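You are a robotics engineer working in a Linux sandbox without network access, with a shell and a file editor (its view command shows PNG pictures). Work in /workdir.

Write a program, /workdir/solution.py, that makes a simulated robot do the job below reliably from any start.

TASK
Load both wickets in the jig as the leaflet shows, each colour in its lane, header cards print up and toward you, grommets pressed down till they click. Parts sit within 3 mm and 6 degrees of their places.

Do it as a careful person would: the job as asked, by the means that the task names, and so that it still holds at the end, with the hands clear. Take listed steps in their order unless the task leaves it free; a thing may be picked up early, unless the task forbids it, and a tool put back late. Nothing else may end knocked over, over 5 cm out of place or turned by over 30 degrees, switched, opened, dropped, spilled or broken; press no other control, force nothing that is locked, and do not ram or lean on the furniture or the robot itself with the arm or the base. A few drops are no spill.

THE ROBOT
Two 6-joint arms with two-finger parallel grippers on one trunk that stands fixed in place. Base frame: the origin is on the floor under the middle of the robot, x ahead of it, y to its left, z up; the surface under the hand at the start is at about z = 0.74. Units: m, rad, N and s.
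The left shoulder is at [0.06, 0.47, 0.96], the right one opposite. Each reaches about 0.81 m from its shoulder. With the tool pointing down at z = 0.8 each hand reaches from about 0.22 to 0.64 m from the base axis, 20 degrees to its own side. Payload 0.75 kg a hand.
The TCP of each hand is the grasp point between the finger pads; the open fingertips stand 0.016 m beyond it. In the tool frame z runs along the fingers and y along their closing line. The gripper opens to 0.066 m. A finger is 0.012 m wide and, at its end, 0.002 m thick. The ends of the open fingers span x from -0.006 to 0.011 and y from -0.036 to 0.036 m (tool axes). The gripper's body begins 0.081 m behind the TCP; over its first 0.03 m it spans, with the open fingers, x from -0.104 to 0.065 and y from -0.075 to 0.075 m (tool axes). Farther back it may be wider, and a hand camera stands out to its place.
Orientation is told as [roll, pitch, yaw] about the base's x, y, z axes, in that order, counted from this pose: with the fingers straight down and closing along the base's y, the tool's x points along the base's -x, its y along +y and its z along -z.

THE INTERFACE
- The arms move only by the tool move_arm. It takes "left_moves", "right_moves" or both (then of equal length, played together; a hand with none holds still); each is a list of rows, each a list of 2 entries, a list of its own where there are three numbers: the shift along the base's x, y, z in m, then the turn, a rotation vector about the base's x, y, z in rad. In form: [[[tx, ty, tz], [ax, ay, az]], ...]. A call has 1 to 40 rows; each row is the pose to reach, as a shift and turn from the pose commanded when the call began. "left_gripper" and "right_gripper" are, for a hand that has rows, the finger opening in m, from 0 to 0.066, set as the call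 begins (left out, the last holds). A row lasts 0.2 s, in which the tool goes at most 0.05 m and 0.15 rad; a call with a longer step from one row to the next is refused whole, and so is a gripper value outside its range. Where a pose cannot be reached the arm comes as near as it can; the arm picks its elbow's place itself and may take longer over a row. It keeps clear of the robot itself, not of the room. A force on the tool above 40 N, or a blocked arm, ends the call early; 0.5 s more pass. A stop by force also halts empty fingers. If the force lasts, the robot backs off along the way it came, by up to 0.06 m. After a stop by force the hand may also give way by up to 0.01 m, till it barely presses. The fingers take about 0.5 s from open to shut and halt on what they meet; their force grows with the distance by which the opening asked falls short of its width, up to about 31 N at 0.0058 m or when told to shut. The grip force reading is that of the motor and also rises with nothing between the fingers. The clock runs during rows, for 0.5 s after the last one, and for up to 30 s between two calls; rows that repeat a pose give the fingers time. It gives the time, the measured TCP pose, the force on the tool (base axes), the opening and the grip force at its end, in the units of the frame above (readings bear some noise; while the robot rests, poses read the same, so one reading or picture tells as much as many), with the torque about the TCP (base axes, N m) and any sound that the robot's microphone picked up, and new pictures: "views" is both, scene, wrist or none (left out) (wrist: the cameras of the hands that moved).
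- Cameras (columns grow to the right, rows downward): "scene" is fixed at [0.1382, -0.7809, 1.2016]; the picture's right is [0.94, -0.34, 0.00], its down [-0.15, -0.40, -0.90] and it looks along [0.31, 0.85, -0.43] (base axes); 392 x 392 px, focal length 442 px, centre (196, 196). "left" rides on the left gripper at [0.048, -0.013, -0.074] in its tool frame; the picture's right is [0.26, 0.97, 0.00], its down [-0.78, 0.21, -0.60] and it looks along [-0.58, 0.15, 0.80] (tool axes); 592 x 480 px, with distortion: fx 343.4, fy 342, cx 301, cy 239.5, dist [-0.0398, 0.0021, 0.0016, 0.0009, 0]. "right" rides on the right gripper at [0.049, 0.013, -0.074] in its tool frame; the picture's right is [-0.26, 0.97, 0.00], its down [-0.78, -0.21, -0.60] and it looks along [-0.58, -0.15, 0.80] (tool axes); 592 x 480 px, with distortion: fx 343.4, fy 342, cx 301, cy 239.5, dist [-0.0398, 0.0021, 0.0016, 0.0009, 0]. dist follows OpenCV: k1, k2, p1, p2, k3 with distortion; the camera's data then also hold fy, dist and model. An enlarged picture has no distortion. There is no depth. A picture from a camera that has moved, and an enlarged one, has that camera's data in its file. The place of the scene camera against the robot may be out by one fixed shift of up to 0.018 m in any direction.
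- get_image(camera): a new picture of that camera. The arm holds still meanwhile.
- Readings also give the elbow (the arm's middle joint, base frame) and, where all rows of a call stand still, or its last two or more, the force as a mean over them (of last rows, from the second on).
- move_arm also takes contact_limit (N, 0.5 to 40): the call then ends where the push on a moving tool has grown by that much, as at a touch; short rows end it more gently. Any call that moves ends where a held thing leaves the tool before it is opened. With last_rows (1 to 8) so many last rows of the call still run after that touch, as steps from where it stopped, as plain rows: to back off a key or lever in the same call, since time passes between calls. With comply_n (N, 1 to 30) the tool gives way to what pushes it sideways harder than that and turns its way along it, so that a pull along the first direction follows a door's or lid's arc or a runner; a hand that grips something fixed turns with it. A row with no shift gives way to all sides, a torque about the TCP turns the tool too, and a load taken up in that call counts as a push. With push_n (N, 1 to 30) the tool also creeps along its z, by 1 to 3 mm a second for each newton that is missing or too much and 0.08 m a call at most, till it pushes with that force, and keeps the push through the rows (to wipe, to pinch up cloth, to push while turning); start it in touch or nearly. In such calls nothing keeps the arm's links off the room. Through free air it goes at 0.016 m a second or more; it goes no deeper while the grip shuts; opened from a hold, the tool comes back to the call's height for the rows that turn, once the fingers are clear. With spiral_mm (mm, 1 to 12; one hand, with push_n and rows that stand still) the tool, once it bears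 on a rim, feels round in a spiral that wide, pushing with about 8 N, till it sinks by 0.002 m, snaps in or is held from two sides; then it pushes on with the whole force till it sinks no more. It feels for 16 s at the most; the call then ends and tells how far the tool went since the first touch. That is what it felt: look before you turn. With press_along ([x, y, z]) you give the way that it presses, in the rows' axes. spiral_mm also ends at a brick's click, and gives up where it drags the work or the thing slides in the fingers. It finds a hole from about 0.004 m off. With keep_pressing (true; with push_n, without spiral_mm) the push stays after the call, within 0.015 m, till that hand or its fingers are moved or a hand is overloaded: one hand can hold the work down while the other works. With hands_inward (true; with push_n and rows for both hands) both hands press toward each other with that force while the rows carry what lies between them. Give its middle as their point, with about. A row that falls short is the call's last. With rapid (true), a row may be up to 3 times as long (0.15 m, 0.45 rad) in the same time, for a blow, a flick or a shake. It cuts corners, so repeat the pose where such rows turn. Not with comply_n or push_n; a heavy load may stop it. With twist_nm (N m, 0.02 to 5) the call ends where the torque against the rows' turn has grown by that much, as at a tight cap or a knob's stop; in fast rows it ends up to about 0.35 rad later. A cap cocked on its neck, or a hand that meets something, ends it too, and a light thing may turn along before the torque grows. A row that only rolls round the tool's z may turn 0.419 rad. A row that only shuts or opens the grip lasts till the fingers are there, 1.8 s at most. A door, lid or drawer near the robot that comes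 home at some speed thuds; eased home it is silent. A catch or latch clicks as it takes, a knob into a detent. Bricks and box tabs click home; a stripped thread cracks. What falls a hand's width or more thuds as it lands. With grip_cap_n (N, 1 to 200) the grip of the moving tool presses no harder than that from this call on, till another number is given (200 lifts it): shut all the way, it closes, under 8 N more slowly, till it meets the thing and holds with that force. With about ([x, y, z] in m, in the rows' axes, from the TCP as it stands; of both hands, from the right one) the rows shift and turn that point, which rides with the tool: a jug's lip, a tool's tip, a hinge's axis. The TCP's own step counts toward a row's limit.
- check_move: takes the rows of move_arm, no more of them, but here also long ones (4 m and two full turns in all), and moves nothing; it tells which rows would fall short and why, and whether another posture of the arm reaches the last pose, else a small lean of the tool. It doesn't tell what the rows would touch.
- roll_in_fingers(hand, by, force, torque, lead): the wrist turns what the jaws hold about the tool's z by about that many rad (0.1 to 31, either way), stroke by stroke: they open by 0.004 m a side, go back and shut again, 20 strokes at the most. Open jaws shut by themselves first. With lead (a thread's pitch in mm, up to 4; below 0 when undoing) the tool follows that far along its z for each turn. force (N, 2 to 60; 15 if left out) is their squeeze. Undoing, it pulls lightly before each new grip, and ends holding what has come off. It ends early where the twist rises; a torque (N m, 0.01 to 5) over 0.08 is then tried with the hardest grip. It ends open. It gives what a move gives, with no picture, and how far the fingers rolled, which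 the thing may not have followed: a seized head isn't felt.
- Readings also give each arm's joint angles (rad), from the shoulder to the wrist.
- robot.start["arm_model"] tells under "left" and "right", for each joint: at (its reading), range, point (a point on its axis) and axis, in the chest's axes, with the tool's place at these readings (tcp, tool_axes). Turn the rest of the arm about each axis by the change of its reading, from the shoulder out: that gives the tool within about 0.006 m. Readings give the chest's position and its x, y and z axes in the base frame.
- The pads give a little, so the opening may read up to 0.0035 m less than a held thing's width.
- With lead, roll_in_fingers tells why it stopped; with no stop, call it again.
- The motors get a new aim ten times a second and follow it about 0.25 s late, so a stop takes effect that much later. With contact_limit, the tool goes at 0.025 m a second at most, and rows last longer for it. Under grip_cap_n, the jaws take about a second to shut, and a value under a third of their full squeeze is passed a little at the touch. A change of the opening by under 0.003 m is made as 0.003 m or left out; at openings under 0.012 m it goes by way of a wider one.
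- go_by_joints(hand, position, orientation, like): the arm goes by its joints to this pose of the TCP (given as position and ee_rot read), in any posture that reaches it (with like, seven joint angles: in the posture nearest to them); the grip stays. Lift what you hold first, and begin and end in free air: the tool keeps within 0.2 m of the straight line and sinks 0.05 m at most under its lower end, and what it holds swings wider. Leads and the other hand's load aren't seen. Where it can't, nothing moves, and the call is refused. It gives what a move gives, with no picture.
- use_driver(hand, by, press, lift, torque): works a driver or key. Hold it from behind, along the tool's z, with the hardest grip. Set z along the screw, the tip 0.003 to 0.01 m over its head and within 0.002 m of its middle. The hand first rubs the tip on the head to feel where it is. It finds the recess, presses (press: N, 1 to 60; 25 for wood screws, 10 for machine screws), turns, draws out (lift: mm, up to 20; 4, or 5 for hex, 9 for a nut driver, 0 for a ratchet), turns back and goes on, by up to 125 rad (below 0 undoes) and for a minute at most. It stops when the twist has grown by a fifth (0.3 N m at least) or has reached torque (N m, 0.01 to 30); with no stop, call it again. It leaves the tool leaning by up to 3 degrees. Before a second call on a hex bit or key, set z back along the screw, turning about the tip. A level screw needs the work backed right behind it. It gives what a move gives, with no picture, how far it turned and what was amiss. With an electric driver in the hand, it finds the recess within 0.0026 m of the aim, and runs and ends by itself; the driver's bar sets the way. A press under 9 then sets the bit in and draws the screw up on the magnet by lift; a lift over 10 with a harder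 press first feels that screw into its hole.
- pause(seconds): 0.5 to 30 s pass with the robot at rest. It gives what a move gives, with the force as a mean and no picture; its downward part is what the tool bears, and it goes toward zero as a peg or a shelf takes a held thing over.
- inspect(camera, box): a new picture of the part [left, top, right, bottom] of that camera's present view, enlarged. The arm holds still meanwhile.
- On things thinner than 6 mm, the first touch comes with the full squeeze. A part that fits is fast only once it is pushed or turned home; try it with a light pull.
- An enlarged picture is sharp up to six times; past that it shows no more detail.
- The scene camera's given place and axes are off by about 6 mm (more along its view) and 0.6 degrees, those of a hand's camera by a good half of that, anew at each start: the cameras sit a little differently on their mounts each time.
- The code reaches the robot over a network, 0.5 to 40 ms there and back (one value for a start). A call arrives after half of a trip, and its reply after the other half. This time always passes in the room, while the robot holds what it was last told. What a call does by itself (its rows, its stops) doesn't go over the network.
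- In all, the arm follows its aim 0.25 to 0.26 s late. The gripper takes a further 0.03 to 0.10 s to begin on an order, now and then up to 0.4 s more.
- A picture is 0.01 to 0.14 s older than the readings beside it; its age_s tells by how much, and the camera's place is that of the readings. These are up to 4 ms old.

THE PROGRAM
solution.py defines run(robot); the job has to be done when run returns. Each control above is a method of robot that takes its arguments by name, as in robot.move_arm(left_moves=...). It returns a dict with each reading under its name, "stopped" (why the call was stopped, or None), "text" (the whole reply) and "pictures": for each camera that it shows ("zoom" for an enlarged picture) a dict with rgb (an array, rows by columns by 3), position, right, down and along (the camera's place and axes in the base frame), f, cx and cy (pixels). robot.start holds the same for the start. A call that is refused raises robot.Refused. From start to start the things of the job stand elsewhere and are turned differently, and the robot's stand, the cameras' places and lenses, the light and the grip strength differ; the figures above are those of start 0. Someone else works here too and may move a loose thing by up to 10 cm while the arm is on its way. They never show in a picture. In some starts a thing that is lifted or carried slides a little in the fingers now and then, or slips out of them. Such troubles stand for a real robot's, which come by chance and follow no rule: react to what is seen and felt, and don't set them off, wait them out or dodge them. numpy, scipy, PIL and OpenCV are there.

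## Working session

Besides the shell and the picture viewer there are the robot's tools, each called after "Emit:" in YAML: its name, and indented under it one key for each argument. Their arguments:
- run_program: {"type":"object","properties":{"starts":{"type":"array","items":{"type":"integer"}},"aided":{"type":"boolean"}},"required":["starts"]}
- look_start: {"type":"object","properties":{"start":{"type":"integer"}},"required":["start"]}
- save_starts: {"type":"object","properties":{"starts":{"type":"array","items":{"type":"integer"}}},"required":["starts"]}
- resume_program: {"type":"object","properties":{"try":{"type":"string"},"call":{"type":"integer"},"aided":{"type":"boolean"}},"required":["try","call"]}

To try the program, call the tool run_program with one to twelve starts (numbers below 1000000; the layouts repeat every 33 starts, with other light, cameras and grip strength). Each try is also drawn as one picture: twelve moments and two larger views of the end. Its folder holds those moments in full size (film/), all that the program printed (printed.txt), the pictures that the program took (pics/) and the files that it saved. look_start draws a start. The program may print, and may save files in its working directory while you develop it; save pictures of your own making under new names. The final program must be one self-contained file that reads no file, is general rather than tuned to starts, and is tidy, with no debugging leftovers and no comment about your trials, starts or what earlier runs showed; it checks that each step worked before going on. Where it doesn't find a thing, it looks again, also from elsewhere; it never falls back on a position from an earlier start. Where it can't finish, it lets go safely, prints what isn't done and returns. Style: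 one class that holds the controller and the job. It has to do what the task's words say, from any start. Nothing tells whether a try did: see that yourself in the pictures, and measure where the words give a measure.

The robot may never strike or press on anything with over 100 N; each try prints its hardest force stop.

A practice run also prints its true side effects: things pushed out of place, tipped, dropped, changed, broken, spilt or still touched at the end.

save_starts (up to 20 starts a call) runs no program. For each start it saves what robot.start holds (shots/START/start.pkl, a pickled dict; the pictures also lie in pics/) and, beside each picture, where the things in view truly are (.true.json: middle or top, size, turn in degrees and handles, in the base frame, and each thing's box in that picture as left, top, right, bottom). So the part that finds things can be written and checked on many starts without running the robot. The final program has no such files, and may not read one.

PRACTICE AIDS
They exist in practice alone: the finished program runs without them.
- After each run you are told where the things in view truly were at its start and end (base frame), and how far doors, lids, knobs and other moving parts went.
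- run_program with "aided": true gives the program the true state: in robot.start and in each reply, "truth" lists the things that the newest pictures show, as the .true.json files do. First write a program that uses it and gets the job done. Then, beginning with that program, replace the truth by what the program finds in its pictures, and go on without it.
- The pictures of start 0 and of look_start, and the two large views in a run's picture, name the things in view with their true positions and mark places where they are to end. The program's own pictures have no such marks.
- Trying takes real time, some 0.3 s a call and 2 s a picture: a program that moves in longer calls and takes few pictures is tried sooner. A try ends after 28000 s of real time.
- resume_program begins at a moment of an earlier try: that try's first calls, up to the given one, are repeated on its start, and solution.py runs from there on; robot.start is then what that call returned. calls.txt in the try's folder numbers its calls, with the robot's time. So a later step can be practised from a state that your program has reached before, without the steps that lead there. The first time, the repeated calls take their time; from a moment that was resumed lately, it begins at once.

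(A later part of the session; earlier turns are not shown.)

```bash
cd /workdir && wc -l dev/*.py && sed -n 1,330p dev/core.py
```

```text
   10 dev/a1.py
    9 dev/a10.py
   15 dev/a11.py
   14 dev/a12.py
   26 dev/a13.py
   52 dev/a14.py
   17 dev/a2.py
   19 dev/a3.py
   27 dev/a4.py
   18 dev/a5.py
   22 dev/a6.py
   20 dev/a7.py
   21 dev/a8.py
   14 dev/a9.py
   20 dev/b1.py
   22 dev/b2.py
   49 dev/b3.py
   68 dev/ba.py
    4 dev/build.py
  760 dev/core.py
   12 dev/e1.py
   27 dev/exp_head.py
   50 dev/harness.py
   34 dev/kin.py
   13 dev/mont.py
   49 dev/replay.py
   13 dev/stats.py
    6 dev/t1.py
   47 dev/t2.py
   38 dev/t3.py
   27 dev/util.py
 1523 total
"""Loads two wire wickets in the jig: wickets, backing cards, bag wads, header cards, grommets.

Each arm first calibrates itself against the jig with its hand camera. From then on all poses are
in the jig's frame: the origin lies on the table under the middle between the two slots, x points
away from the robot and z up. Things are found by colour, measured by fitting their edges, and
measured again in the fingers before they are set in.
"""
from itertools import product
from types import SimpleNamespace as Record

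import cv2
import numpy as np
from scipy.optimize import least_squares
from scipy.spatial.transform import Rotation

SIDES = ("left", "right")

# ---- The robot (m, rad) ----
UPPER_ARM, FOREARM, HAND = (0.05955, 0.0, 0.3), 0.3, 0.1998
PLAY = np.array([1.5, 10.0, 5.5, 3.0, 3.3, 3.0]) * 1e-3  # how far each joint trails its command
DOWN = np.diag([-1.0, 1.0, -1.0, 1.0])  # the tool pointing down and facing along x
TIP = np.array([0.0038, 0.0, 0.0151])  # midway between the fingertips, in the tool frame
OPEN = 0.066
# A finger's cross-sections from the tip up: z, x range, and y range beyond half the opening.
FINGER = np.array([[0.0151, -0.0011, 0.0088, 0.0, 0.0017],
                   [-0.0399, -0.0216, 0.0195, 0.0058, 0.0267],
                   [-0.0520, -0.0270, 0.0290, 0.0065, 0.0280],
                   [-0.0810, -0.0270, 0.0270, 0.0080, 0.0280]])

# ---- The things of the job (m); a flat part's origin lies under the middle between its holes ----
TABLE_Z, JIG_TOP, LANE_Y, LEG_Y, SLOT_DEPTH = 0.74, 0.026, 0.052, 0.016, 0.021
LEG_RADIUS, HOLE_RADIUS, BORE_RADIUS = 0.002, 0.003, 0.00225
LEAFLET_SLOPE = np.radians(63)
BOXES = {
    "jig": ((-0.195, -0.100, 0), (0.045, 0.100, JIG_TOP)),
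    "leaflet": ((0, -0.210, 0), (0.200, 0.210, 0.265)),
    "holder": ((-0.022, -0.032, 0), (0.022, 0.032, 0.026)),
    "rest": ((-0.130, -0.018, 0), (0.130, 0.018, 0.014)),
    "wicket": ((-0.002, -0.018, 0), (0.002, 0.018, 0.082)),
    "backing": ((-0.170, -0.028, 0), (0.016, 0.028, 0.004)),
    "blue": ((-0.170, -0.028, 0), (0.016, 0.028, 0.014)),
    "pink": ((-0.170, -0.028, 0), (0.016, 0.028, 0.014)),
    "header": ((-0.026, -0.028, 0), (0.016, 0.028, 0.004)),
    "grommet": ((-0.007, -0.007, 0), (0.007, 0.007, 0.012)),
}
BOXES = {kind: np.array(box, float) for kind, box in BOXES.items()}
FLAT = ("backing", "blue", "pink", "header")
LABEL = np.array([[0.024, -0.026, JIG_TOP], [0.041, 0.026, JIG_TOP]])  # about a lane's middle
SLOT = np.array([[-0.003, -0.0185, JIG_TOP], [0.003, 0.0185, JIG_TOP]])
# Colours against the table's: log red/green, log blue/green, least log brightness.
COLOURS = {"jig": (0.25, -0.30, -0.9), "holder": (0.30, -0.28, -0.9), "rest": (0.28, -0.23, -0.9),
           "backing": (0.33, -0.38, -0.9), "blue": (-0.31, 0.28, -0.7), "pink": (0.35, 0.15, -0.6),
           "header": (0.07, 0.02, 0.15), "leaflet": (0.07, 0.02, 0.05), "grommet": (0.92, -0.03, -1.9)}


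def frame(shift=(0, 0, 0), turn=(0, 0, 0)):
    """Pose matrices from shifts and rotation vectors."""
    shift, turn = np.broadcast_arrays(np.asarray(shift, float), np.asarray(turn, float))
    pose = np.zeros(shift.shape[:-1] + (4, 4))
    rotation = Rotation.from_rotvec(np.array(turn).reshape(-1, 3)).as_matrix()
    pose[..., :3, :3] = rotation.reshape(shift.shape + (3,))
    pose[..., :3, 3] = shift
    pose[..., 3, 3] = 1
    return pose


def spin(axis, angle):
    """Pose matrices that turn about one coordinate axis."""
    pose = np.tile(np.eye(4), np.shape(angle) + (1, 1))
    i, j = (axis + 1) % 3, (axis + 2) % 3
    pose[..., i, i] = pose[..., j, j] = np.cos(angle)
    pose[..., j, i] = np.sin(angle)
    pose[..., i, j] = -pose[..., j, i]
    return pose


def twist(pose):
    """Shifts and rotation vectors of pose matrices, six numbers each."""
    turn = Rotation.from_matrix(pose[..., :3, :3].reshape(-1, 3, 3)).as_rotvec()
    return np.concatenate([pose[..., :3, 3], turn.reshape(pose.shape[:-2] + (3,))], -1)


def inverse(pose):
    result = np.array(pose)
    result[..., :3, :3] = np.swapaxes(pose[..., :3, :3], -1, -2)
    result[..., :3, 3] = -np.einsum("...ij,...j->...i", result[..., :3, :3], pose[..., :3, 3])
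    return result


def apply(pose, points):
    """Carries one point, or a list of points, by one pose or by many."""
    points = np.asarray(points, pose.dtype)
    if points.ndim == 1:
        return pose[..., :3, :3] @ points + pose[..., :3, 3]
    return points @ np.swapaxes(pose[..., :3, :3], -1, -2) + pose[..., None, :3, 3]


def length(vectors):
    return np.linalg.norm(vectors, axis=-1)


def heading(pose):
    return np.arctan2(pose[..., 1, 0], pose[..., 0, 0])


def wrap(angle):
    return (angle + np.pi) % (2 * np.pi) - np.pi


def grid(*axes):
    """All combinations of the given values, one per row."""
    return np.stack(np.meshgrid(*axes, indexing="ij"), -1).reshape(-1, len(axes))


def corners(box):
    return grid(*np.transpose(box))


def planes(points):
    """The six outward planes of a block whose eight corners are ordered as by corners()."""
    block, result = points.reshape(2, 2, 2, 3), []
    for axis, end in product(range(3), range(2)):
        face = block.take(end, axis).reshape(4, 3)
        normal = np.cross(face[3] - face[0], face[2] - face[1])
        normal *= np.sign(normal @ (face.mean(0) - points.mean(0))) / length(normal)
        result.append(np.append(normal, -(face @ normal).max()))
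    return np.array(result)


def body(kind):
    """The corners of a thing's hull."""
    points = corners(BOXES[kind])
    if kind == "leaflet":
        points[:4, 0] = points[:4, 2] / np.tan(LEAFLET_SLOPE)
    return points


def finger_blocks(opening):
    """The corners of the blocks that make up both fingers, in the tool frame."""
    return np.array([[(cut[1 + i], side * (opening / 2 + cut[3 + j]), cut[0])
                      for i, j, cut in product(range(2), range(2), FINGER[n:n + 2])]
                     for n, side in product(range(len(FINGER) - 1), (1, -1))])


def hidden(eye, points, solids):
    """Which points lie behind any of the solids, as seen from the eye."""
    if not len(solids):
        return np.zeros(len(points), bool)
    height = solids[..., :3] @ eye + solids[..., 3]
    rate = np.einsum("spk,nk->nsp", solids[..., :3], points - eye)
    crossing = -height / np.where(abs(rate) < 1e-12, 1e-12, rate)
    enter = np.where(rate < 0, crossing, 0).max(-1)
    leave = np.where(rate >= 0, crossing, 0.99).min(-1)
    return (enter < leave).any(-1)


def ring(centre, radius, count=16):
    """A level circle as a list of short segments."""
    angle = np.linspace(0, 2 * np.pi, count + 1)
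    points = np.add(centre, 1.013 * radius * np.stack([np.cos(angle), np.sin(angle), 0 * angle], -1))
    return list(zip(points, points[1:]))


def rod_sides(start, end, radius, eye):
    """The two outlines of a cylinder as seen from the eye."""
    start, end = np.array(start, float), np.array(end, float)
    across = np.cross(end - start, eye - start)
    across *= radius / length(across)
    return [(start + across, end + across), (start - across, end - across)]


def box_edges(box, eye):
    """The edges of a box that the eye can see; a box without height gives its four sides."""
    facing = np.array([eye < box[0], eye > box[1]])
    edges = []
    for axis, i, j in product(range(3), range(2), range(2)):
        u, v = (axis + 1) % 3, (axis + 2) % 3
        if box[1, axis] > box[0, axis] and (facing[i, u] or facing[j, v]):
            edge = box.copy()
            edge[:, u], edge[:, v] = box[i, u], box[j, v]
            edges.append(edge)
    return list(np.unique(edges, axis=0)) if edges else []


def outline(kind, eye):
    """The segments that a thing shows to the eye, in the thing's frame."""
    if kind == "fingers":
        return [block[[a, b]] for block in finger_blocks(OPEN)[:2] for a, b in ((0, 1), (0, 4), (6, 7))]
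    if kind == "leaflet":
        return [body(kind)[[a, b]] for a, b in ((0, 1), (0, 2), (2, 3))]
    top = BOXES[kind][1, 2]
    if kind == "wicket":
        legs = [((0, y, 0.004), (0, y, top - LEG_RADIUS)) for y in (LEG_Y, -LEG_Y)]
        edges = rod_sides((0, -0.013, LEG_RADIUS), (0, 0.013, LEG_RADIUS), LEG_RADIUS, eye)
        for foot, head in legs:
            sides = rod_sides(foot, head, LEG_RADIUS, eye)
            across = sides[0][1] - head
            up = np.cross(eye - head, across) / length(eye - head)
            arc = [head + np.cos(a) * across + np.sin(a) * up * np.sign(up[2]) for a in np.linspace(0, np.pi, 7)]
            edges += sides + list(zip(arc, arc[1:]))
        return edges
    if kind == "grommet":
        radius = BOXES[kind][1, 0]
        near = [edge for edge in ring((0, 0, 0), radius, 24) if edge[0][:2] @ eye[:2] > 0]
        return (near + ring((0, 0, top), radius, 24) + ring((0, 0, top), BORE_RADIUS, 12)
                + rod_sides((0, 0, 0), (0, 0, top), radius, eye))
    edges = box_edges(BOXES[kind], eye)
    if kind in FLAT:
        edges += ring((0, LEG_Y, top), HOLE_RADIUS) + ring((0, -LEG_Y, top), HOLE_RADIUS)
    if kind == "jig":
        for y in (LANE_Y, -LANE_Y):
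            edges += box_edges(LABEL + (0, y, 0), eye)
            far = -np.sign(eye[0]) * SLOT[1, 0]  # a slot's far side shows two edges, so it is left out
            edges += [edge for edge in box_edges(SLOT + (0, y, 0), eye) if not (edge[:, 0] == far).all()]
    return edges


def project(view, points):
    """Pixels of points that are given in the camera's frame."""
    return points[..., :2] / np.maximum(points[..., 2:], 1e-3) * view.focal + view.centre


def sample(image, pixels):
    """Interpolated values of an image; zero outside it."""
    flat = np.ascontiguousarray(pixels, np.float32).reshape(-1, pixels.shape[-2], 2)
    return cv2.remap(image, flat, None, cv2.INTER_LINEAR).reshape(pixels.shape[:-1] + image.shape[2:])


class Unfinished(Exception):
    """The job can't be carried on."""


class WicketLoader:
    """The controller and the job."""

    def __init__(self, robot):
        self.robot = robot
        self.random = np.random.default_rng(0)
        self.arms = [self.describe_arm(side, robot.start) for side in SIDES]
        self.things = []
        self.read(robot.start)

    # ---------------------------------------------------------------- kinematics

    @staticmethod
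    def describe_arm(side, start):
        """What is known of an arm before its calibration."""
        model, picture = start["arm_model"][side], start["pictures"][side]
        joints = [0, 1, 3, 4, 5, 6]
        mirror = -1 if side == "left" else 1
        tool = frame(start[side + "_position"], Rotation.from_euler("xyz", start[side + "_ee_rot"]).as_rotvec())
        axes = Rotation.from_matrix(np.transpose([picture[key] for key in ("right", "down", "along")]))
        mount = inverse(tool @ DOWN) @ frame(picture["position"], axes.as_rotvec())
        centre = np.array([picture["cx"], picture["cy"]]) - 0.5
        lens = np.array([[picture["f"], 0, centre[0]], [0, picture["fy"], centre[1]], [0, 0, 1]])
        ideal = np.array([[picture["f"], 0, centre[0]], [0, picture["f"], centre[1]], [0, 0, 1]])
        rectify = cv2.initUndistortRectifyMap(lens, np.array(picture["dist"], float), None, ideal,
                                              picture["rgb"].shape[1::-1], cv2.CV_32FC1)
        return Record(side=side, outward=-mirror, joints=joints, signs=np.array([mirror, 1, 1, mirror, 1, mirror]),
                      limits=np.array(model["range"])[joints],
                      shoulder=np.add(model["point"][1], start["chest position"]),
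                      base=frame((0, 0, -TABLE_Z)), offsets=np.zeros(6), mount=mount, given_mount=mount,
                      focal=picture["f"], centre=centre, rectify=rectify, table_colour=None,
                      bias=np.zeros(6), play=PLAY.copy(), command=None, held=None, sightings=[])

    @staticmethod
    def links(arm, q):
        """The frames of the six joints and of the tool in the base frame."""
        steps = [arm.shoulder, (0, 0, 0), UPPER_ARM, (0, 0, FOREARM), (0, 0, 0), (0, 0, 0)]
        pose, result = np.eye(4), []
        for joint, (step, axis) in enumerate(zip(steps, (2, 1, 1, 2, 1, 2))):
            turn = spin(axis, q[..., joint])
            turn[..., :3, 3] = step
            pose = pose @ turn
            result.append(pose)
        return result + [pose @ frame((0, 0, HAND))]

    def tool(self, arm, q=None):
        """The tool's true pose at these joint readings, or at the present ones."""
        return arm.base @ self.links(arm, (arm.q if q is None else q) + arm.offsets)[-1]

    @staticmethod
    def joints_for(arm, poses):
        """Joint readings that give these true tool poses, and the room (rad) left to the arm's limits."""
        poses = inverse(arm.base) @ poses
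        x, y, z = np.moveaxis(poses[..., :3, 3] - HAND * poses[..., :3, 2] - arm.shoulder, -1, 0)
        upper, crank = length(UPPER_ARM), np.arctan2(UPPER_ARM[0], UPPER_ARM[2])
        cosine = (x * x + y * y + z * z - upper ** 2 - FOREARM ** 2) / (2 * upper * FOREARM)
        bend = np.arccos(np.clip(cosine, -1, np.cos(0.2)))
        swing = np.arctan2(y, x)
        lift = np.arctan2(np.hypot(x, y), z) - np.arctan2(FOREARM * np.sin(bend), upper + FOREARM * np.cos(bend))
        wrist = spin(1, -lift - bend) @ spin(2, -swing) @ poses
        q = np.stack([swing, lift - crank, bend + crank, np.arctan2(wrist[..., 1, 2], wrist[..., 0, 2]),
                      np.arccos(np.clip(wrist[..., 2, 2], -1, 1)), np.arctan2(wrist[..., 2, 1], -wrist[..., 2, 0])], -1)
        q = q - arm.offsets
        room = np.minimum(q - arm.limits[:, 0], arm.limits[:, 1] - q).min(-1)
        room = np.minimum.reduce([room, np.cos(0.2) - cosine + 0.02, q[..., 4] - 0.25, 1.9 - abs(q[..., 3])])
        return np.clip(q, arm.limits[:, 0] + 0.02, arm.limits[:, 1] - 0.02), room - 0.02

    def read(self, reply):
        """Takes over the readings of a reply; the joint and tool readings are weighed together."""
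        self.reply = reply
        weights = np.repeat([1 / 0.00013, 1 / 0.0006], 3)
        for arm in self.arms:
            q = np.array(reply[arm.side + "_joint angles"])[arm.joints] * arm.signs
            *links, tool = self.links(arm, q)
            axes = np.array([link[:3, axis] for link, axis in zip(links, (2, 1, 1, 2, 1, 2))])
            levers = tool[:3, 3] - np.array([link[:3, 3] for link in links])
            jacobian = np.vstack([np.cross(axes, levers).T, axes.T]) * weights[:, None]
            turn = Rotation.from_euler("xyz", reply[arm.side + "_ee_rot"]).as_matrix() @ (DOWN @ inverse(tool))[:3, :3]
            error = np.append(reply[arm.side + "_position"] - tool[:3, 3], Rotation.from_matrix(turn).as_rotvec())
            arm.q = q + np.linalg.solve(jacobian.T @ jacobian + np.eye(6) / 0.0006 ** 2, jacobian.T @ (error * weights))
            arm.opening = reply[arm.side + "_gripper_width"]
        return reply

    # ---------------------------------------------------------------- motion

    def anchor(self, arm):
        """Makes the commanded pose known by commanding the present one outright."""
        arm.command = arm.q + arm.bias
        pose = self.links(arm, arm.command)[-1]
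        self.read(self.robot.go_by_joints(
            hand=arm.side, position=pose[:3, 3].tolist(),
            orientation=Rotation.from_matrix((pose @ DOWN)[:3, :3]).as_euler("xyz").tolist(),
            like=list(self.reply[arm.side + "_joint angles"])))

    def follow(self, arm, waypoints, stride=0.04, opening=None, **options):
        """Commands the joint waypoints in turn, at most stride m a row. False if the move was stopped."""
        rows, last = [], arm.command
        for waypoint in waypoints:
```

```bash
cd /workdir && sed -n 331,900p dev/core.py
```

```text
            poses = self.links(arm, np.linspace(last, waypoint, 9))[-1]
            steps = twist(inverse(poses[:-1]) @ poses[1:])
            count = 8 * max(length(steps[:, :3]).max() / stride, length(steps[:, 3:]).max() / (3.2 * stride))
            rows += list(np.linspace(last, waypoint, max(1, int(np.ceil(count))) + 1)[1:])
            last = waypoint
        if opening is not None:
            options[arm.side + "_gripper"] = float(opening)
        while rows:
            start = self.links(arm, arm.command)[-1]
            poses = self.links(arm, np.array(rows[:40]))[-1]
            turns = twist(poses @ inverse(start))[:, 3:]
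            count = int(np.argmax(np.append(length(turns) > 2.6, True)))
            moves = [[(pose[:3, 3] - start[:3, 3]).tolist(), turn.tolist()] for pose, turn in zip(poses, turns[:count])]
            self.read(self.robot.move_arm(**{arm.side + "_moves": moves}, **options))
            arm.command, rows = rows[count - 1], rows[count:]
            if self.reply["stopped"]:
                arm.command = arm.q + arm.bias
                return False
        return True

    # ---------------------------------------------------------------- collisions

    def of_kind(self, *kinds):
        return [thing for thing in self.things if thing.kind in kinds]

    def solids(self, without=()):
        """The planes of all known things but the given ones."""
        result = [planes(apply(thing.pose, body(thing.kind))) for thing in self.things
                  if not any(thing is other for other in without)]
        return np.array(result).reshape(-1, 6, 4)

    @staticmethod
    def hand_spheres(opening):
        """Spheres (x, y, z, radius) that cover the gripper, in the tool frame."""
        spheres = []
        for rise in (0.001, 0.004, 0.009, 0.015, 0.023, 0.033, 0.046, 0.062, 0.080):
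            z = TIP[2] - rise
            front, rear, inner, outer = (np.interp(-z, -FINGER[:, 0], column) for column in FINGER[:, 1:].T)
            radius = (outer - inner) / 2
            for x, side in product(np.linspace(front + radius, rear - radius, 3), (1, -1)):
                spheres.append((x, side * (opening / 2 + inner + radius), z, radius))
        spheres += [(x, y, -0.096, 0.017) for x, y in grid((-0.014, 0.014), np.linspace(-0.061, 0.061, 7))]
        spheres += [(0.054, y, -0.083, 0.012) for y in (-0.015, 0, 0.015)] + [(0.035, 0, -0.09, 0.01)]
        spheres += [(x, y, -0.118, 0.021) for x, y in grid((-0.085, -0.06), (-0.008, 0.008))]
        spheres += [(0, 0, z, 0.038) for z in (-0.135, -0.17, -0.205)]
        return np.array(spheres)

    @staticmethod
    def part_spheres(kind, pose):
        """Spheres that cover a part at this pose."""
        low, high = BOXES[kind]
        radius = (high - low).min() / 2
        spots = [np.linspace(a + radius, b - radius, 1 + int(np.ceil((b - a - 2 * radius) / 0.012 - 1e-6)))
                 for a, b in zip(low, high)]
        centres = apply(pose, grid(*spots))
        return np.column_stack([centres, np.full(len(centres), radius)])

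    @staticmethod
    def clearance(poses, spheres, solids, floor=0.0):
        """The least gap between the spheres, carried by each pose, and the solids or the floor."""
        centres = apply(poses.astype(np.float32), spheres[:, :3])
        gap = centres[..., 2] - floor
        bounds = corners([centres.reshape(-1, 3).min(0), centres.reshape(-1, 3).max(0)])
        for solid in solids.astype(np.float32):
            if (bounds @ solid[:, :3].T + solid[:, 3]).min(0).max() < 0.07:
                gap = np.minimum(gap, np.maximum.reduce([centres @ plane[:3] + plane[3] for plane in solid]))
        return (gap - spheres[:, 3]).min(-1)

    def travel(self, arm, goal, opening=None):
        """Goes through free air to these joint readings, rising as far as the way needs."""
        spheres = self.hand_spheres(max(arm.opening, opening or 0))
        if arm.held:
            spheres = np.vstack([spheres, self.part_spheres(arm.held.kind, arm.grip)])
        solids = self.solids(without=[arm.held])
        ends = self.tool(arm, np.array([arm.q, goal]))
        best = None
        for height in (0, 0.06, 0.09, 0.12, 0.15, 0.18, 0.22, 0.26):
            raised = frame(np.outer(np.maximum(height - ends[:, 2, 3], 0), (0, 0, 1))) @ ends
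            high = [q if np.allclose(pose, end) else self.joints_for(arm, pose)[0]
                    for q, pose, end in zip((arm.q, goal), raised, ends)]
            gap = self.clearance(self.tool(arm, np.linspace(*high, 40)), spheres, solids).min()
            if best is None or gap > best[0] + 0.002:
                best = gap, high
            if gap > 0.025:
                break
        route = [arm.q, *best[1], goal]
        route = [q for last, q in zip(route, route[1:]) if abs(q - last).max() > 1e-6] + [goal]
        return self.follow(arm, [q + arm.bias for q in route], 0.025 if arm.held else 0.045, opening)

    def park(self, arm):
        """Takes an arm out of the way, high on its own side."""
        pose = arm.base @ frame((0.27, arm.outward * 0.52, TABLE_Z + 0.26)) @ DOWN
        goal = self.joints_for(arm, pose)[0]
        if abs(goal - arm.q).max() > 0.15:
            self.travel(arm, goal)

    def take_turn(self, arm):
        """Parks the other arm, so that this one has the table to itself."""
        for other in self.arms:
            if other is not arm:
                self.park(other)

    # ---------------------------------------------------------------- pictures

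    def look(self, arm):
        """A rectified picture from the hand's camera, with what is needed to measure in it."""
        self.follow(arm, [arm.command], views="wrist")
        picture = self.reply["pictures"][arm.side]
        image = cv2.remap(picture["rgb"].astype(np.float32), *arm.rectify, cv2.INTER_CUBIC, borderMode=cv2.BORDER_REPLICATE)
        view = Record(arm=arm, q=arm.q, opening=arm.opening, image=cv2.GaussianBlur(image, (0, 0), 0.7),
                      focal=arm.focal, centre=arm.centre, camera=self.tool(arm) @ arm.mount)
        self.mask_fingers(view)
        return view

    @staticmethod
    def mask_fingers(view):
        """Notes which pixels of a view show the room, not the fingers."""
        rows, columns = view.image.shape[:2]
        pixels = grid(np.arange(1.5, rows, 4), np.arange(1.5, columns, 4))[:, ::-1]
        rays = np.column_stack([(pixels - view.centre) / view.focal, np.ones(len(pixels))])
        fingers = np.array([planes(block) for block in finger_blocks(view.opening)])
        covered = hidden(view.arm.mount[:3, 3], apply(view.arm.mount, rays), fingers)
        free = cv2.resize(1 - covered.reshape(rows // 4, -1).astype(np.float32), (columns, rows))
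        view.free = cv2.erode(np.float32(free > 0.5), np.ones((9, 9)), borderValue=0)

    def learn_table_colour(self, view):
        """Takes the commonest near-grey colour on the table as the camera's white balance."""
        arm = view.arm
        spots = apply(arm.base, grid(np.arange(0.22, 0.6, 0.004), np.arange(-0.4, 0.5, 0.004), [TABLE_Z]))
        pixels = project(view, apply(inverse(view.camera), spots))
        shades = np.log(sample(view.image, pixels[None])[0][sample(view.free, pixels[None])[0] > 0.9] + 4)
        tints = shades[:, [0, 2]] - shades[:, 1:2]
        counts, reds, blues = np.histogram2d(*tints.T, np.arange(-0.2, 0.14, 0.01))
        red, blue = np.unravel_index(cv2.GaussianBlur(counts, (0, 0), 1.5).argmax(), counts.shape)
        common = length(tints - (reds[red] + 0.005, blues[blue] + 0.005)) < 0.035
        arm.table_colour = np.percentile(shades[common], 60, axis=0).astype(np.float32)

    @staticmethod
    def likeness(view, kind):
        """How well each pixel has the thing's colour, from -1 to 1; 0 where the fingers are."""
        red, green, blue = cv2.split(np.log(np.maximum(view.image, 0) + 4) - view.arm.table_colour)
        want_red, want_blue, darkest = COLOURS[kind]
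        red, blue, strength = red - green, blue - green, float(np.hypot(want_red, want_blue))
        along, across = (red * want_red + blue * want_blue) / strength, (red * want_blue - blue * want_red) / strength
        pale = 0.55 * strength if strength > 0.15 else 0.03  # glare and shadow wash a colour out
        miss = np.maximum(pale - along, 0) + np.maximum(along - 1.3 * strength - 0.03, 0)
        miss = (miss / 0.06) ** 2 + (across / (0.05 + 0.12 * strength)) ** 2 + (np.minimum(green - darkest, 0) / 0.12) ** 2
        return (2 * np.exp(-miss / 2) - 1) * view.free

    @staticmethod
    def edge_field(view, free):
        """Per pixel, the direction of any edge as a doubled-angle vector of length up to 1."""
        dx, dy = (cv2.Sobel(view.image, cv2.CV_32F, *order, scale=1 / 8) for order in ((1, 0), (0, 1)))
        xx, yy, xy = ((a * b) @ np.ones(3, np.float32) for a, b in ((dx, dx), (dy, dy), (dx, dy)))
        return np.dstack([xx - yy, 2 * xy]) * (free / (xx + yy + 60))[..., None]

    # ---------------------------------------------------------------- measuring

    @staticmethod
    def visible_edges(view, kind, pose, solids, spacing):
        """Points on a thing's visible edges, about spacing pixels apart, and the edges' directions."""
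        eye = view.camera[:3, 3]
        local_eye = apply(inverse(pose), eye)
        points, directions = [np.zeros((0, 3))], [np.zeros((0, 3))]
        for start, end in outline(kind, local_eye):
            span, distance = length(end - start), length((start + end) / 2 - local_eye)
            count = max(1, int(span / distance * view.focal / spacing))
            points.append(start + np.outer((np.arange(count) + 0.5) / count, end - start))
            directions.append(np.tile((end - start) / span, (count, 1)))
        points, directions = np.vstack(points), np.vstack(directions)
        seen = ~hidden(eye, apply(pose, points), solids)
        return points[seen], directions[seen]

    def locate(self, kind, guess, views, spread, pivot=None, without=()):
        """Fits a thing's edges to the views.

        spread holds the six standard deviations of the guess along and about the pivot's axes.
        The result tells the pose, the share of visible edge points that met an edge (support),
        their number, the share of the top that has the right colour, and the fit's information.
        """
        pivot = guess @ frame(BOXES[kind].mean(0)) if pivot is None else pivot
        spread, seat = np.asarray(spread, float), inverse(pivot) @ guess
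        solids = self.solids(without) if kind != "fingers" else np.zeros((0, 6, 4))
        clues = [self.clues(view, kind, guess, solids) for view in views]
        shifts = self.random.normal(size=(1500, 6)) * spread
        shifts[0] = 0
        for blur, scatter in ((6, 0.3), (3, 0.12), (2, 0.05), (1.2, 0)):
            poses = pivot @ frame(shifts[:, :3], shifts[:, 3:]) @ seat
            score = sum(self.agreement(clue, poses, blur) for clue in clues)
            score = score / max(score.max(), 1e-6) - 0.004 * ((shifts / spread) ** 2).sum(1)
            best = shifts[np.argsort(-score)[:40]]
            shifts = np.repeat(best, 20, 0)
            shifts += self.random.normal(size=shifts.shape) * spread * scatter * (np.arange(len(shifts)) % 20 > 0)[:, None]
        fits = [self.refine(kind, clues, pivot, seat, shift, spread, solids) for shift in (best[0], best[12], np.zeros(6))]
        return max(fits, key=lambda fit: fit.support * fit.count)

    def clues(self, view, kind, pose, solids):
        """What one view offers for finding a thing near this pose."""
        free = view.free if kind != "fingers" else cv2.erode(np.ones_like(view.free), np.ones((9, 9)), borderValue=0)
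        points, directions = self.visible_edges(view, kind, pose, solids, 12)
        clue = Record(view=view, free=free, field=self.edge_field(view, free), points=points, directions=directions,
                      colour=None)
        if kind in COLOURS and kind != "leaflet" and view.arm.table_colour is not None:
            low, high = BOXES[kind]
            inset = np.linspace(0.2, 0.8, 4) if kind == "grommet" else np.linspace(0.06, 0.94, 6)
            face = low + grid(inset, inset, [1]) * (high - low)
            clue.face = face[~hidden(view.camera[:3, 3], apply(pose, face), solids)]
            clue.colour = self.likeness(view, kind) if len(clue.face) else None
        return clue

    @staticmethod
    def agreement(clue, poses, blur):
        """How well a view's edges and colours agree with each of the poses."""
        if not len(clue.points):
            return np.zeros(len(poses))
        poses = (inverse(clue.view.camera) @ poses).astype(np.float32)
        pixels = project(clue.view, apply(poses, clue.points))
        du, dv = np.moveaxis(project(clue.view, apply(poses, clue.points + 0.001 * clue.directions)) - pixels, -1, 0)
        field = sample(cv2.GaussianBlur(clue.field, (0, 0), blur), pixels)
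        score = ((field[..., 0] * (dv * dv - du * du) - field[..., 1] * 2 * du * dv) / (du * du + dv * dv + 1e-9)).sum(1)
        score *= 1 + blur / 2
        if clue.colour is not None:
            colour = sample(cv2.GaussianBlur(clue.colour, (0, 0), blur / 2), project(clue.view, apply(poses, clue.face)))
            score += 0.4 * len(clue.points) * colour.mean(1)
        return score

    def refine(self, kind, clues, pivot, seat, shift, spread, solids):
        """Draws a pose onto the nearest edges by robust least squares."""
        pose = pivot @ frame(shift[:3], shift[3:]) @ seat
        edges = [self.visible_edges(clue.view, kind, pose, solids, 5) for clue in clues]
        for reach in (5, 3, 2, 2):
            moved = pivot @ frame(shift[:3], shift[3:])
            found = [self.edge_offsets(clue, moved @ seat, *edge, moved[:3, 3], reach) for clue, edge in zip(clues, edges)]
            slopes, offsets, weights = (np.concatenate(column) for column in zip(*found))
            slopes = (slopes.reshape(-1, 2, 3) @ pivot[:3, :3]).reshape(-1, 6)
            step = np.zeros(6)
            for _ in range(5):
                weighted = slopes.T * weights / (1 + ((slopes @ step - offsets) / (0.25 * reach)) ** 2)
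                step = np.linalg.solve(weighted @ slopes + np.diag(spread ** -2), weighted @ offsets - shift / spread ** 2)
            shift = shift + step
        pose = pivot @ frame(shift[:3], shift[3:]) @ seat
        colours = [sample(clue.colour, project(clue.view, apply(inverse(clue.view.camera) @ pose, clue.face))[None])[0]
                   for clue in clues if clue.colour is not None]
        colours = np.concatenate(colours + [[]])
        met = (weights > 0) & (abs(slopes @ step - offsets) < 1)
        return Record(pose=pose, support=met.sum() / max(len(met), 1), count=len(met), pivot=moved,
                      colour=(colours > 0).sum() / max((colours != 0).sum(), 1), information=weighted @ slopes)

    @staticmethod
    def edge_offsets(clue, pose, points, directions, centre, reach):
        """For edge points in view: how their pixels move with the pose, and the way to the picture's edge."""
        view = clue.view
        local = apply(inverse(view.camera) @ pose, points)
        pixels = project(view, local)
        along = project(view, apply(inverse(view.camera) @ pose, points + 1e-4 * directions)) - pixels
        normals = along[:, ::-1] * (1, -1) / (length(along)[:, None] + 1e-12)
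        steps = np.arange(-reach - 1, reach + 1.1, 0.5)
        lines = pixels[:, None] + normals[:, None] * steps[:, None]
        seen = (local[:, 2] > 0.02) & (sample(clue.free, lines).min(1) > 0.5) if len(points) else []
        if not np.any(seen):
            return np.zeros((0, 6)), np.zeros(0), np.zeros(0)
        profile = sample(view.image, lines[seen])
        strength = length(profile[:, 2:] - profile[:, :-2])
        before, at, after = strength[:, :-2], strength[:, 1:-1], strength[:, 2:]
        peaks = at * (at >= before) * (at > after) * np.exp(-0.5 * (steps[2:-2] / reach) ** 2)
        best = np.arange(len(peaks)), peaks.argmax(1)
        bend = np.minimum(before[best] - 2 * at[best] + after[best], -1e-6)
        offsets = steps[2:-2][best[1]] + np.clip(0.25 * (before[best] - after[best]) / bend, -0.5, 0.5)
        weights = np.clip((at[best] - 4) / 12, 0, 1) * (peaks[best] > 0)
        local, normals = local[seen], normals[seen]
        slope = np.column_stack([normals, -(normals * local[:, :2]).sum(1) / local[:, 2]]) * view.focal / local[:, 2:]
        slope = slope @ view.camera[:3, :3].T
        return np.hstack([slope, np.cross(apply(pose, points[seen]) - centre, slope)]), offsets, weights

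    def candidates(self, kind, views, area, height, most, without=()):
        """Level poses, best first, at which a thing's colour and size show in the area (low and high x, y)."""
        box, cell = BOXES[kind], 0.002 if kind == "grommet" else 0.003
        xs, ys = (np.arange(low, high, cell) for low, high in np.transpose(area))
        spots = grid(xs, ys, [height + box[1, 2]])
        solids = self.solids(without)
        total, seen = np.zeros((2, len(xs), len(ys)), np.float32)
        coarse = grid(xs[::3], ys[::3], [height + box[1, 2]])
        for view in views:
            local = apply(inverse(view.camera), spots)
            pixels = project(view, local).reshape(len(xs), len(ys), 2)
            clear = np.float32(~hidden(view.camera[:3, 3], coarse, solids)).reshape(len(xs[::3]), -1)
            weight = cv2.resize(clear, (len(ys), len(xs))) * ((0.35 / length(local)) ** 3).reshape(total.shape)
            total += weight * sample(self.likeness(view, kind), pixels)
            seen += weight * sample(view.free, pixels)
        evidence = total / (seen + 0.05)
        half, rim = (box[1, :2] - box[0, :2]) / 2, 0.007
        size = int(np.ceil((length(half) + rim) / cell))
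        offsets = grid(np.arange(-size, size + 1) * cell, np.arange(-size, size + 1) * cell, [0])
        best, turn = np.full((2,) + total.shape, -9.0)
        for angle in [0] if kind == "grommet" else np.radians(np.arange(-90, 90, 4)):
            outside = (abs(apply(spin(2, -angle), offsets)[:, :2]) - half).max(1).reshape(2 * size + 1, -1)
            inner, outer = outside < 0, (outside > 0.001) & (outside < rim)
            kernel = np.float32(0.6 * inner / inner.sum() - 0.4 * outer / outer.sum())
            score = cv2.filter2D(evidence, -1, kernel, borderType=cv2.BORDER_CONSTANT)
            turn[score > best], best = angle, np.maximum(best, score)
        poses, spots = [], spots.reshape(total.shape + (3,))
        while len(poses) < most and best.max() > 0.2:
            peak = np.unravel_index(best.argmax(), best.shape)
            pose = frame(spots[peak], (0, 0, turn[peak]))
            poses.append(pose @ frame(-np.append(box[:, :2].mean(0), box[1, 2])))
            best[(abs((spots - spots[peak]) @ pose[:3, :2]) < 1.5 * half).all(-1)] = -9
        return poses

    # ---------------------------------------------------------------- calibration

    def viewpoint(self, arm, target, distance, yaw, lean):
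        """Joint readings that aim the camera at a point, with the hand as near to this yaw and lean as can be."""
        yaws, leans = grid(np.radians(np.arange(-180, 180, 10)), np.radians(np.arange(-50, 51, 5))).T
        aimed = frame(-apply(arm.mount, (0, -0.05 * distance, distance)))
        poses = frame(target) @ spin(2, yaws) @ spin(1, -leans) @ DOWN @ aimed
        q, room = self.joints_for(arm, poses)
        usable = np.flatnonzero((room > 0.02) & (poses[:, 2, 3] > 0.11))
        if len(usable):
            usable = usable[self.clearance(poses[usable], self.hand_spheres(OPEN), self.solids()) > 0.025]
        if not len(usable):
            return None
        return q[usable[np.argmin((wrap(yaws - yaw) ** 2 + (3 * (leans - lean)) ** 2)[usable])]]

    def look_at(self, arm, target, distance, yaw, lean):
        """A view of a point, or None where the arm can't get one."""
        for farther in (0, 0.05, 0.1, 0.2):
            q = self.viewpoint(arm, target, distance + farther, yaw, lean)
            if q is not None:
                self.take_turn(arm)
                self.travel(arm, q, None if arm.held else OPEN)
                return self.look(arm)
        return None

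    def note_sighting(self, view, kind, fit):
        """Keeps the camera pose that a fit to the jig or the fingers implies, and calibrates anew."""
        seen = inverse(view.camera) @ fit.pivot
        lever = np.eye(6)
        lever[:3, 3:] = np.cross(np.eye(3), -inverse(seen)[:3, 3])
        floor = lever @ np.diag(np.repeat([0.0002, 0.0005], 3) ** 2) @ lever.T
        doubt = np.linalg.inv(fit.information + np.eye(6)) + floor
        view.arm.sightings.append(Record(q=view.q, of_jig=kind == "jig", seen=seen, seat=inverse(fit.pose) @ fit.pivot,
                                         weight=np.linalg.cholesky(np.linalg.inv(doubt)).T))
        self.calibrate(view.arm)
        view.camera = self.tool(view.arm, view.q) @ view.arm.mount
        self.mask_fingers(view)

    def calibrate(self, arm):
        """Fits the arm's place, its joint offsets and its camera's mount to all its sightings."""
        q, of_jig, seen, seat, weight = (np.array([getattr(sighting, key) for sighting in arm.sightings])
                                         for key in ("q", "of_jig", "seen", "seat", "weight"))
        doubts = np.array([1, 1, 0.005, 0.002, 0.002, 1] + [0.025] * 6 + [0.004] * 3 + [0.01] * 3)
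        expected = np.append(twist(arm.base) * (1, 1, 0, 0, 0, 1) - (0, 0, TABLE_Z, 0, 0, 0), np.zeros(12))

        def adopt(values):
            arm.base, arm.offsets = frame(values[:3], values[3:6]), values[6:12]
            arm.mount = arm.given_mount @ frame(values[12:15], values[15:])

        def residuals(values):
            adopt(values)
            cameras = np.where(of_jig[:, None, None], self.tool(arm, q), np.eye(4)) @ arm.mount
            errors = np.einsum("nij,nj->ni", weight, twist(inverse(cameras @ seen) @ seat))
            errors /= (1 + (errors ** 2).sum(1, keepdims=True) / 36) ** 0.25
            return np.append(errors, (values - expected) / doubts)

        start = np.concatenate([twist(arm.base), arm.offsets, twist(inverse(arm.given_mount) @ arm.mount)])
        adopt(least_squares(residuals, start, x_scale=1e-3, max_nfev=30).x)

    def find_jig(self, arm):
        """Looks for the jig with an arm that isn't calibrated yet, and ties the arm to the jig's frame."""
        known = self.of_kind("jig")
        middle = np.array((-0.07, 0, 0) if known else (0.44, 0.04, 0))
        for x, y, yaw in ((0, 0, 0), (0, 0.1, 0.3), (0, -0.12, -0.3), (0.06, 0, -0.6 * arm.outward)):
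            view = self.look_at(arm, middle + (x, y, 0), 0.40, yaw, -0.3)
            if view is None:
                continue
            self.learn_table_colour(view)
            if not arm.sightings:
                tool = self.tool(arm, view.q)
                fit = self.locate("fingers", tool, [view], [0.003] * 3 + [0.008] * 3, tool @ frame(TIP))
                if fit.support < 0.6:
                    continue
                self.note_sighting(view, "fingers", fit)
            area = [middle[:2] - 0.35, middle[:2] + 0.35]
            for guess in [np.eye(4)] if known else self.candidates("jig", [view], area, 0, 1):
                fit = self.locate("jig", guess, [view], (0.012, 0.012, 0.012, 0.03, 0.03, 0.05), without=known)
                if fit.support > 0.7 and fit.count > 80 and abs(heading(fit.pose)) < 0.6:
                    change = inverse(fit.pose)
                    arm.base, view.camera = change @ arm.base, change @ view.camera
                    fit.pivot, fit.pose = change @ fit.pivot, np.eye(4)
                    self.note_sighting(view, "jig", fit)
                    if not known:
                        self.things.append(Record(kind="jig", pose=np.eye(4)))
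                        for other in self.arms:
                            other.base = arm.base
                    return view
        raise Unfinished("the jig wasn't found")

    def sight_jig(self, view, doubt):
        """Adds a view's sight of the jig to the calibration; doubt is how far (m) it may be from its place."""
        spread = np.array([1, 1, 0.7, 2, 2, 3]) * doubt
        fit = self.locate("jig", np.eye(4), [view], spread, without=self.of_kind("jig"))
        if fit.support > 0.6 and fit.count > 60:
            self.note_sighting(view, "jig", fit)
            return True
        return False

    def prepare_arm(self, arm):
        """Calibrates an arm on views of the jig from many sides. Returns the views."""
        views, sighted = [self.find_jig(arm)], 1
        for x, y, distance, yaw, lean in ((-0.06, 0, 0.30, -30, -10), (-0.04, 0, 0.26, -70, 0), (-0.03, 0.03, 0.24, -20, 20),
                                          (-0.02, 0.02, 0.22, 25, 0), (-0.06, 0.03, 0.27, 70, -15), (-0.05, 0, 0.26, 140, -35),
                                          (-0.01, -0.02, 0.22, -50, 25), (0, 0.04, 0.21, 0, -5),
                                          (-0.05, 0, 0.32, 10, 10), (-0.05, 0, 0.30, -50, -20), (-0.05, 0.05, 0.28, 45, -20)):
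            view = self.look_at(arm, (x, y * arm.outward, JIG_TOP), distance, np.radians(yaw) * arm.outward, np.radians(lean))
            if view and self.sight_jig(view, 0.008 if sighted < 4 else 0.003):
                views.append(view)
                sighted += 1
            if sighted == 9:
                break
        if sighted < 6:
            raise Unfinished(f"the {arm.side} arm couldn't be calibrated")
        for view in views:
            view.camera = self.tool(arm, view.q) @ arm.mount
        return views

    def overview(self, arm, turn=0.0):
        """Views of this arm's half of the table."""
        spots = ((0.33, 0.04), (0.56, 0.04), (0.57, 0.24), (0.33, 0.26), (0.33, 0.47), (0.54, 0.44))
        views = [self.look_at(arm, apply(arm.base, (x, y * arm.outward + 0.03, TABLE_Z)), 0.38, turn, -0.35) for x, y in spots]
        return [view for view in views if view]
```

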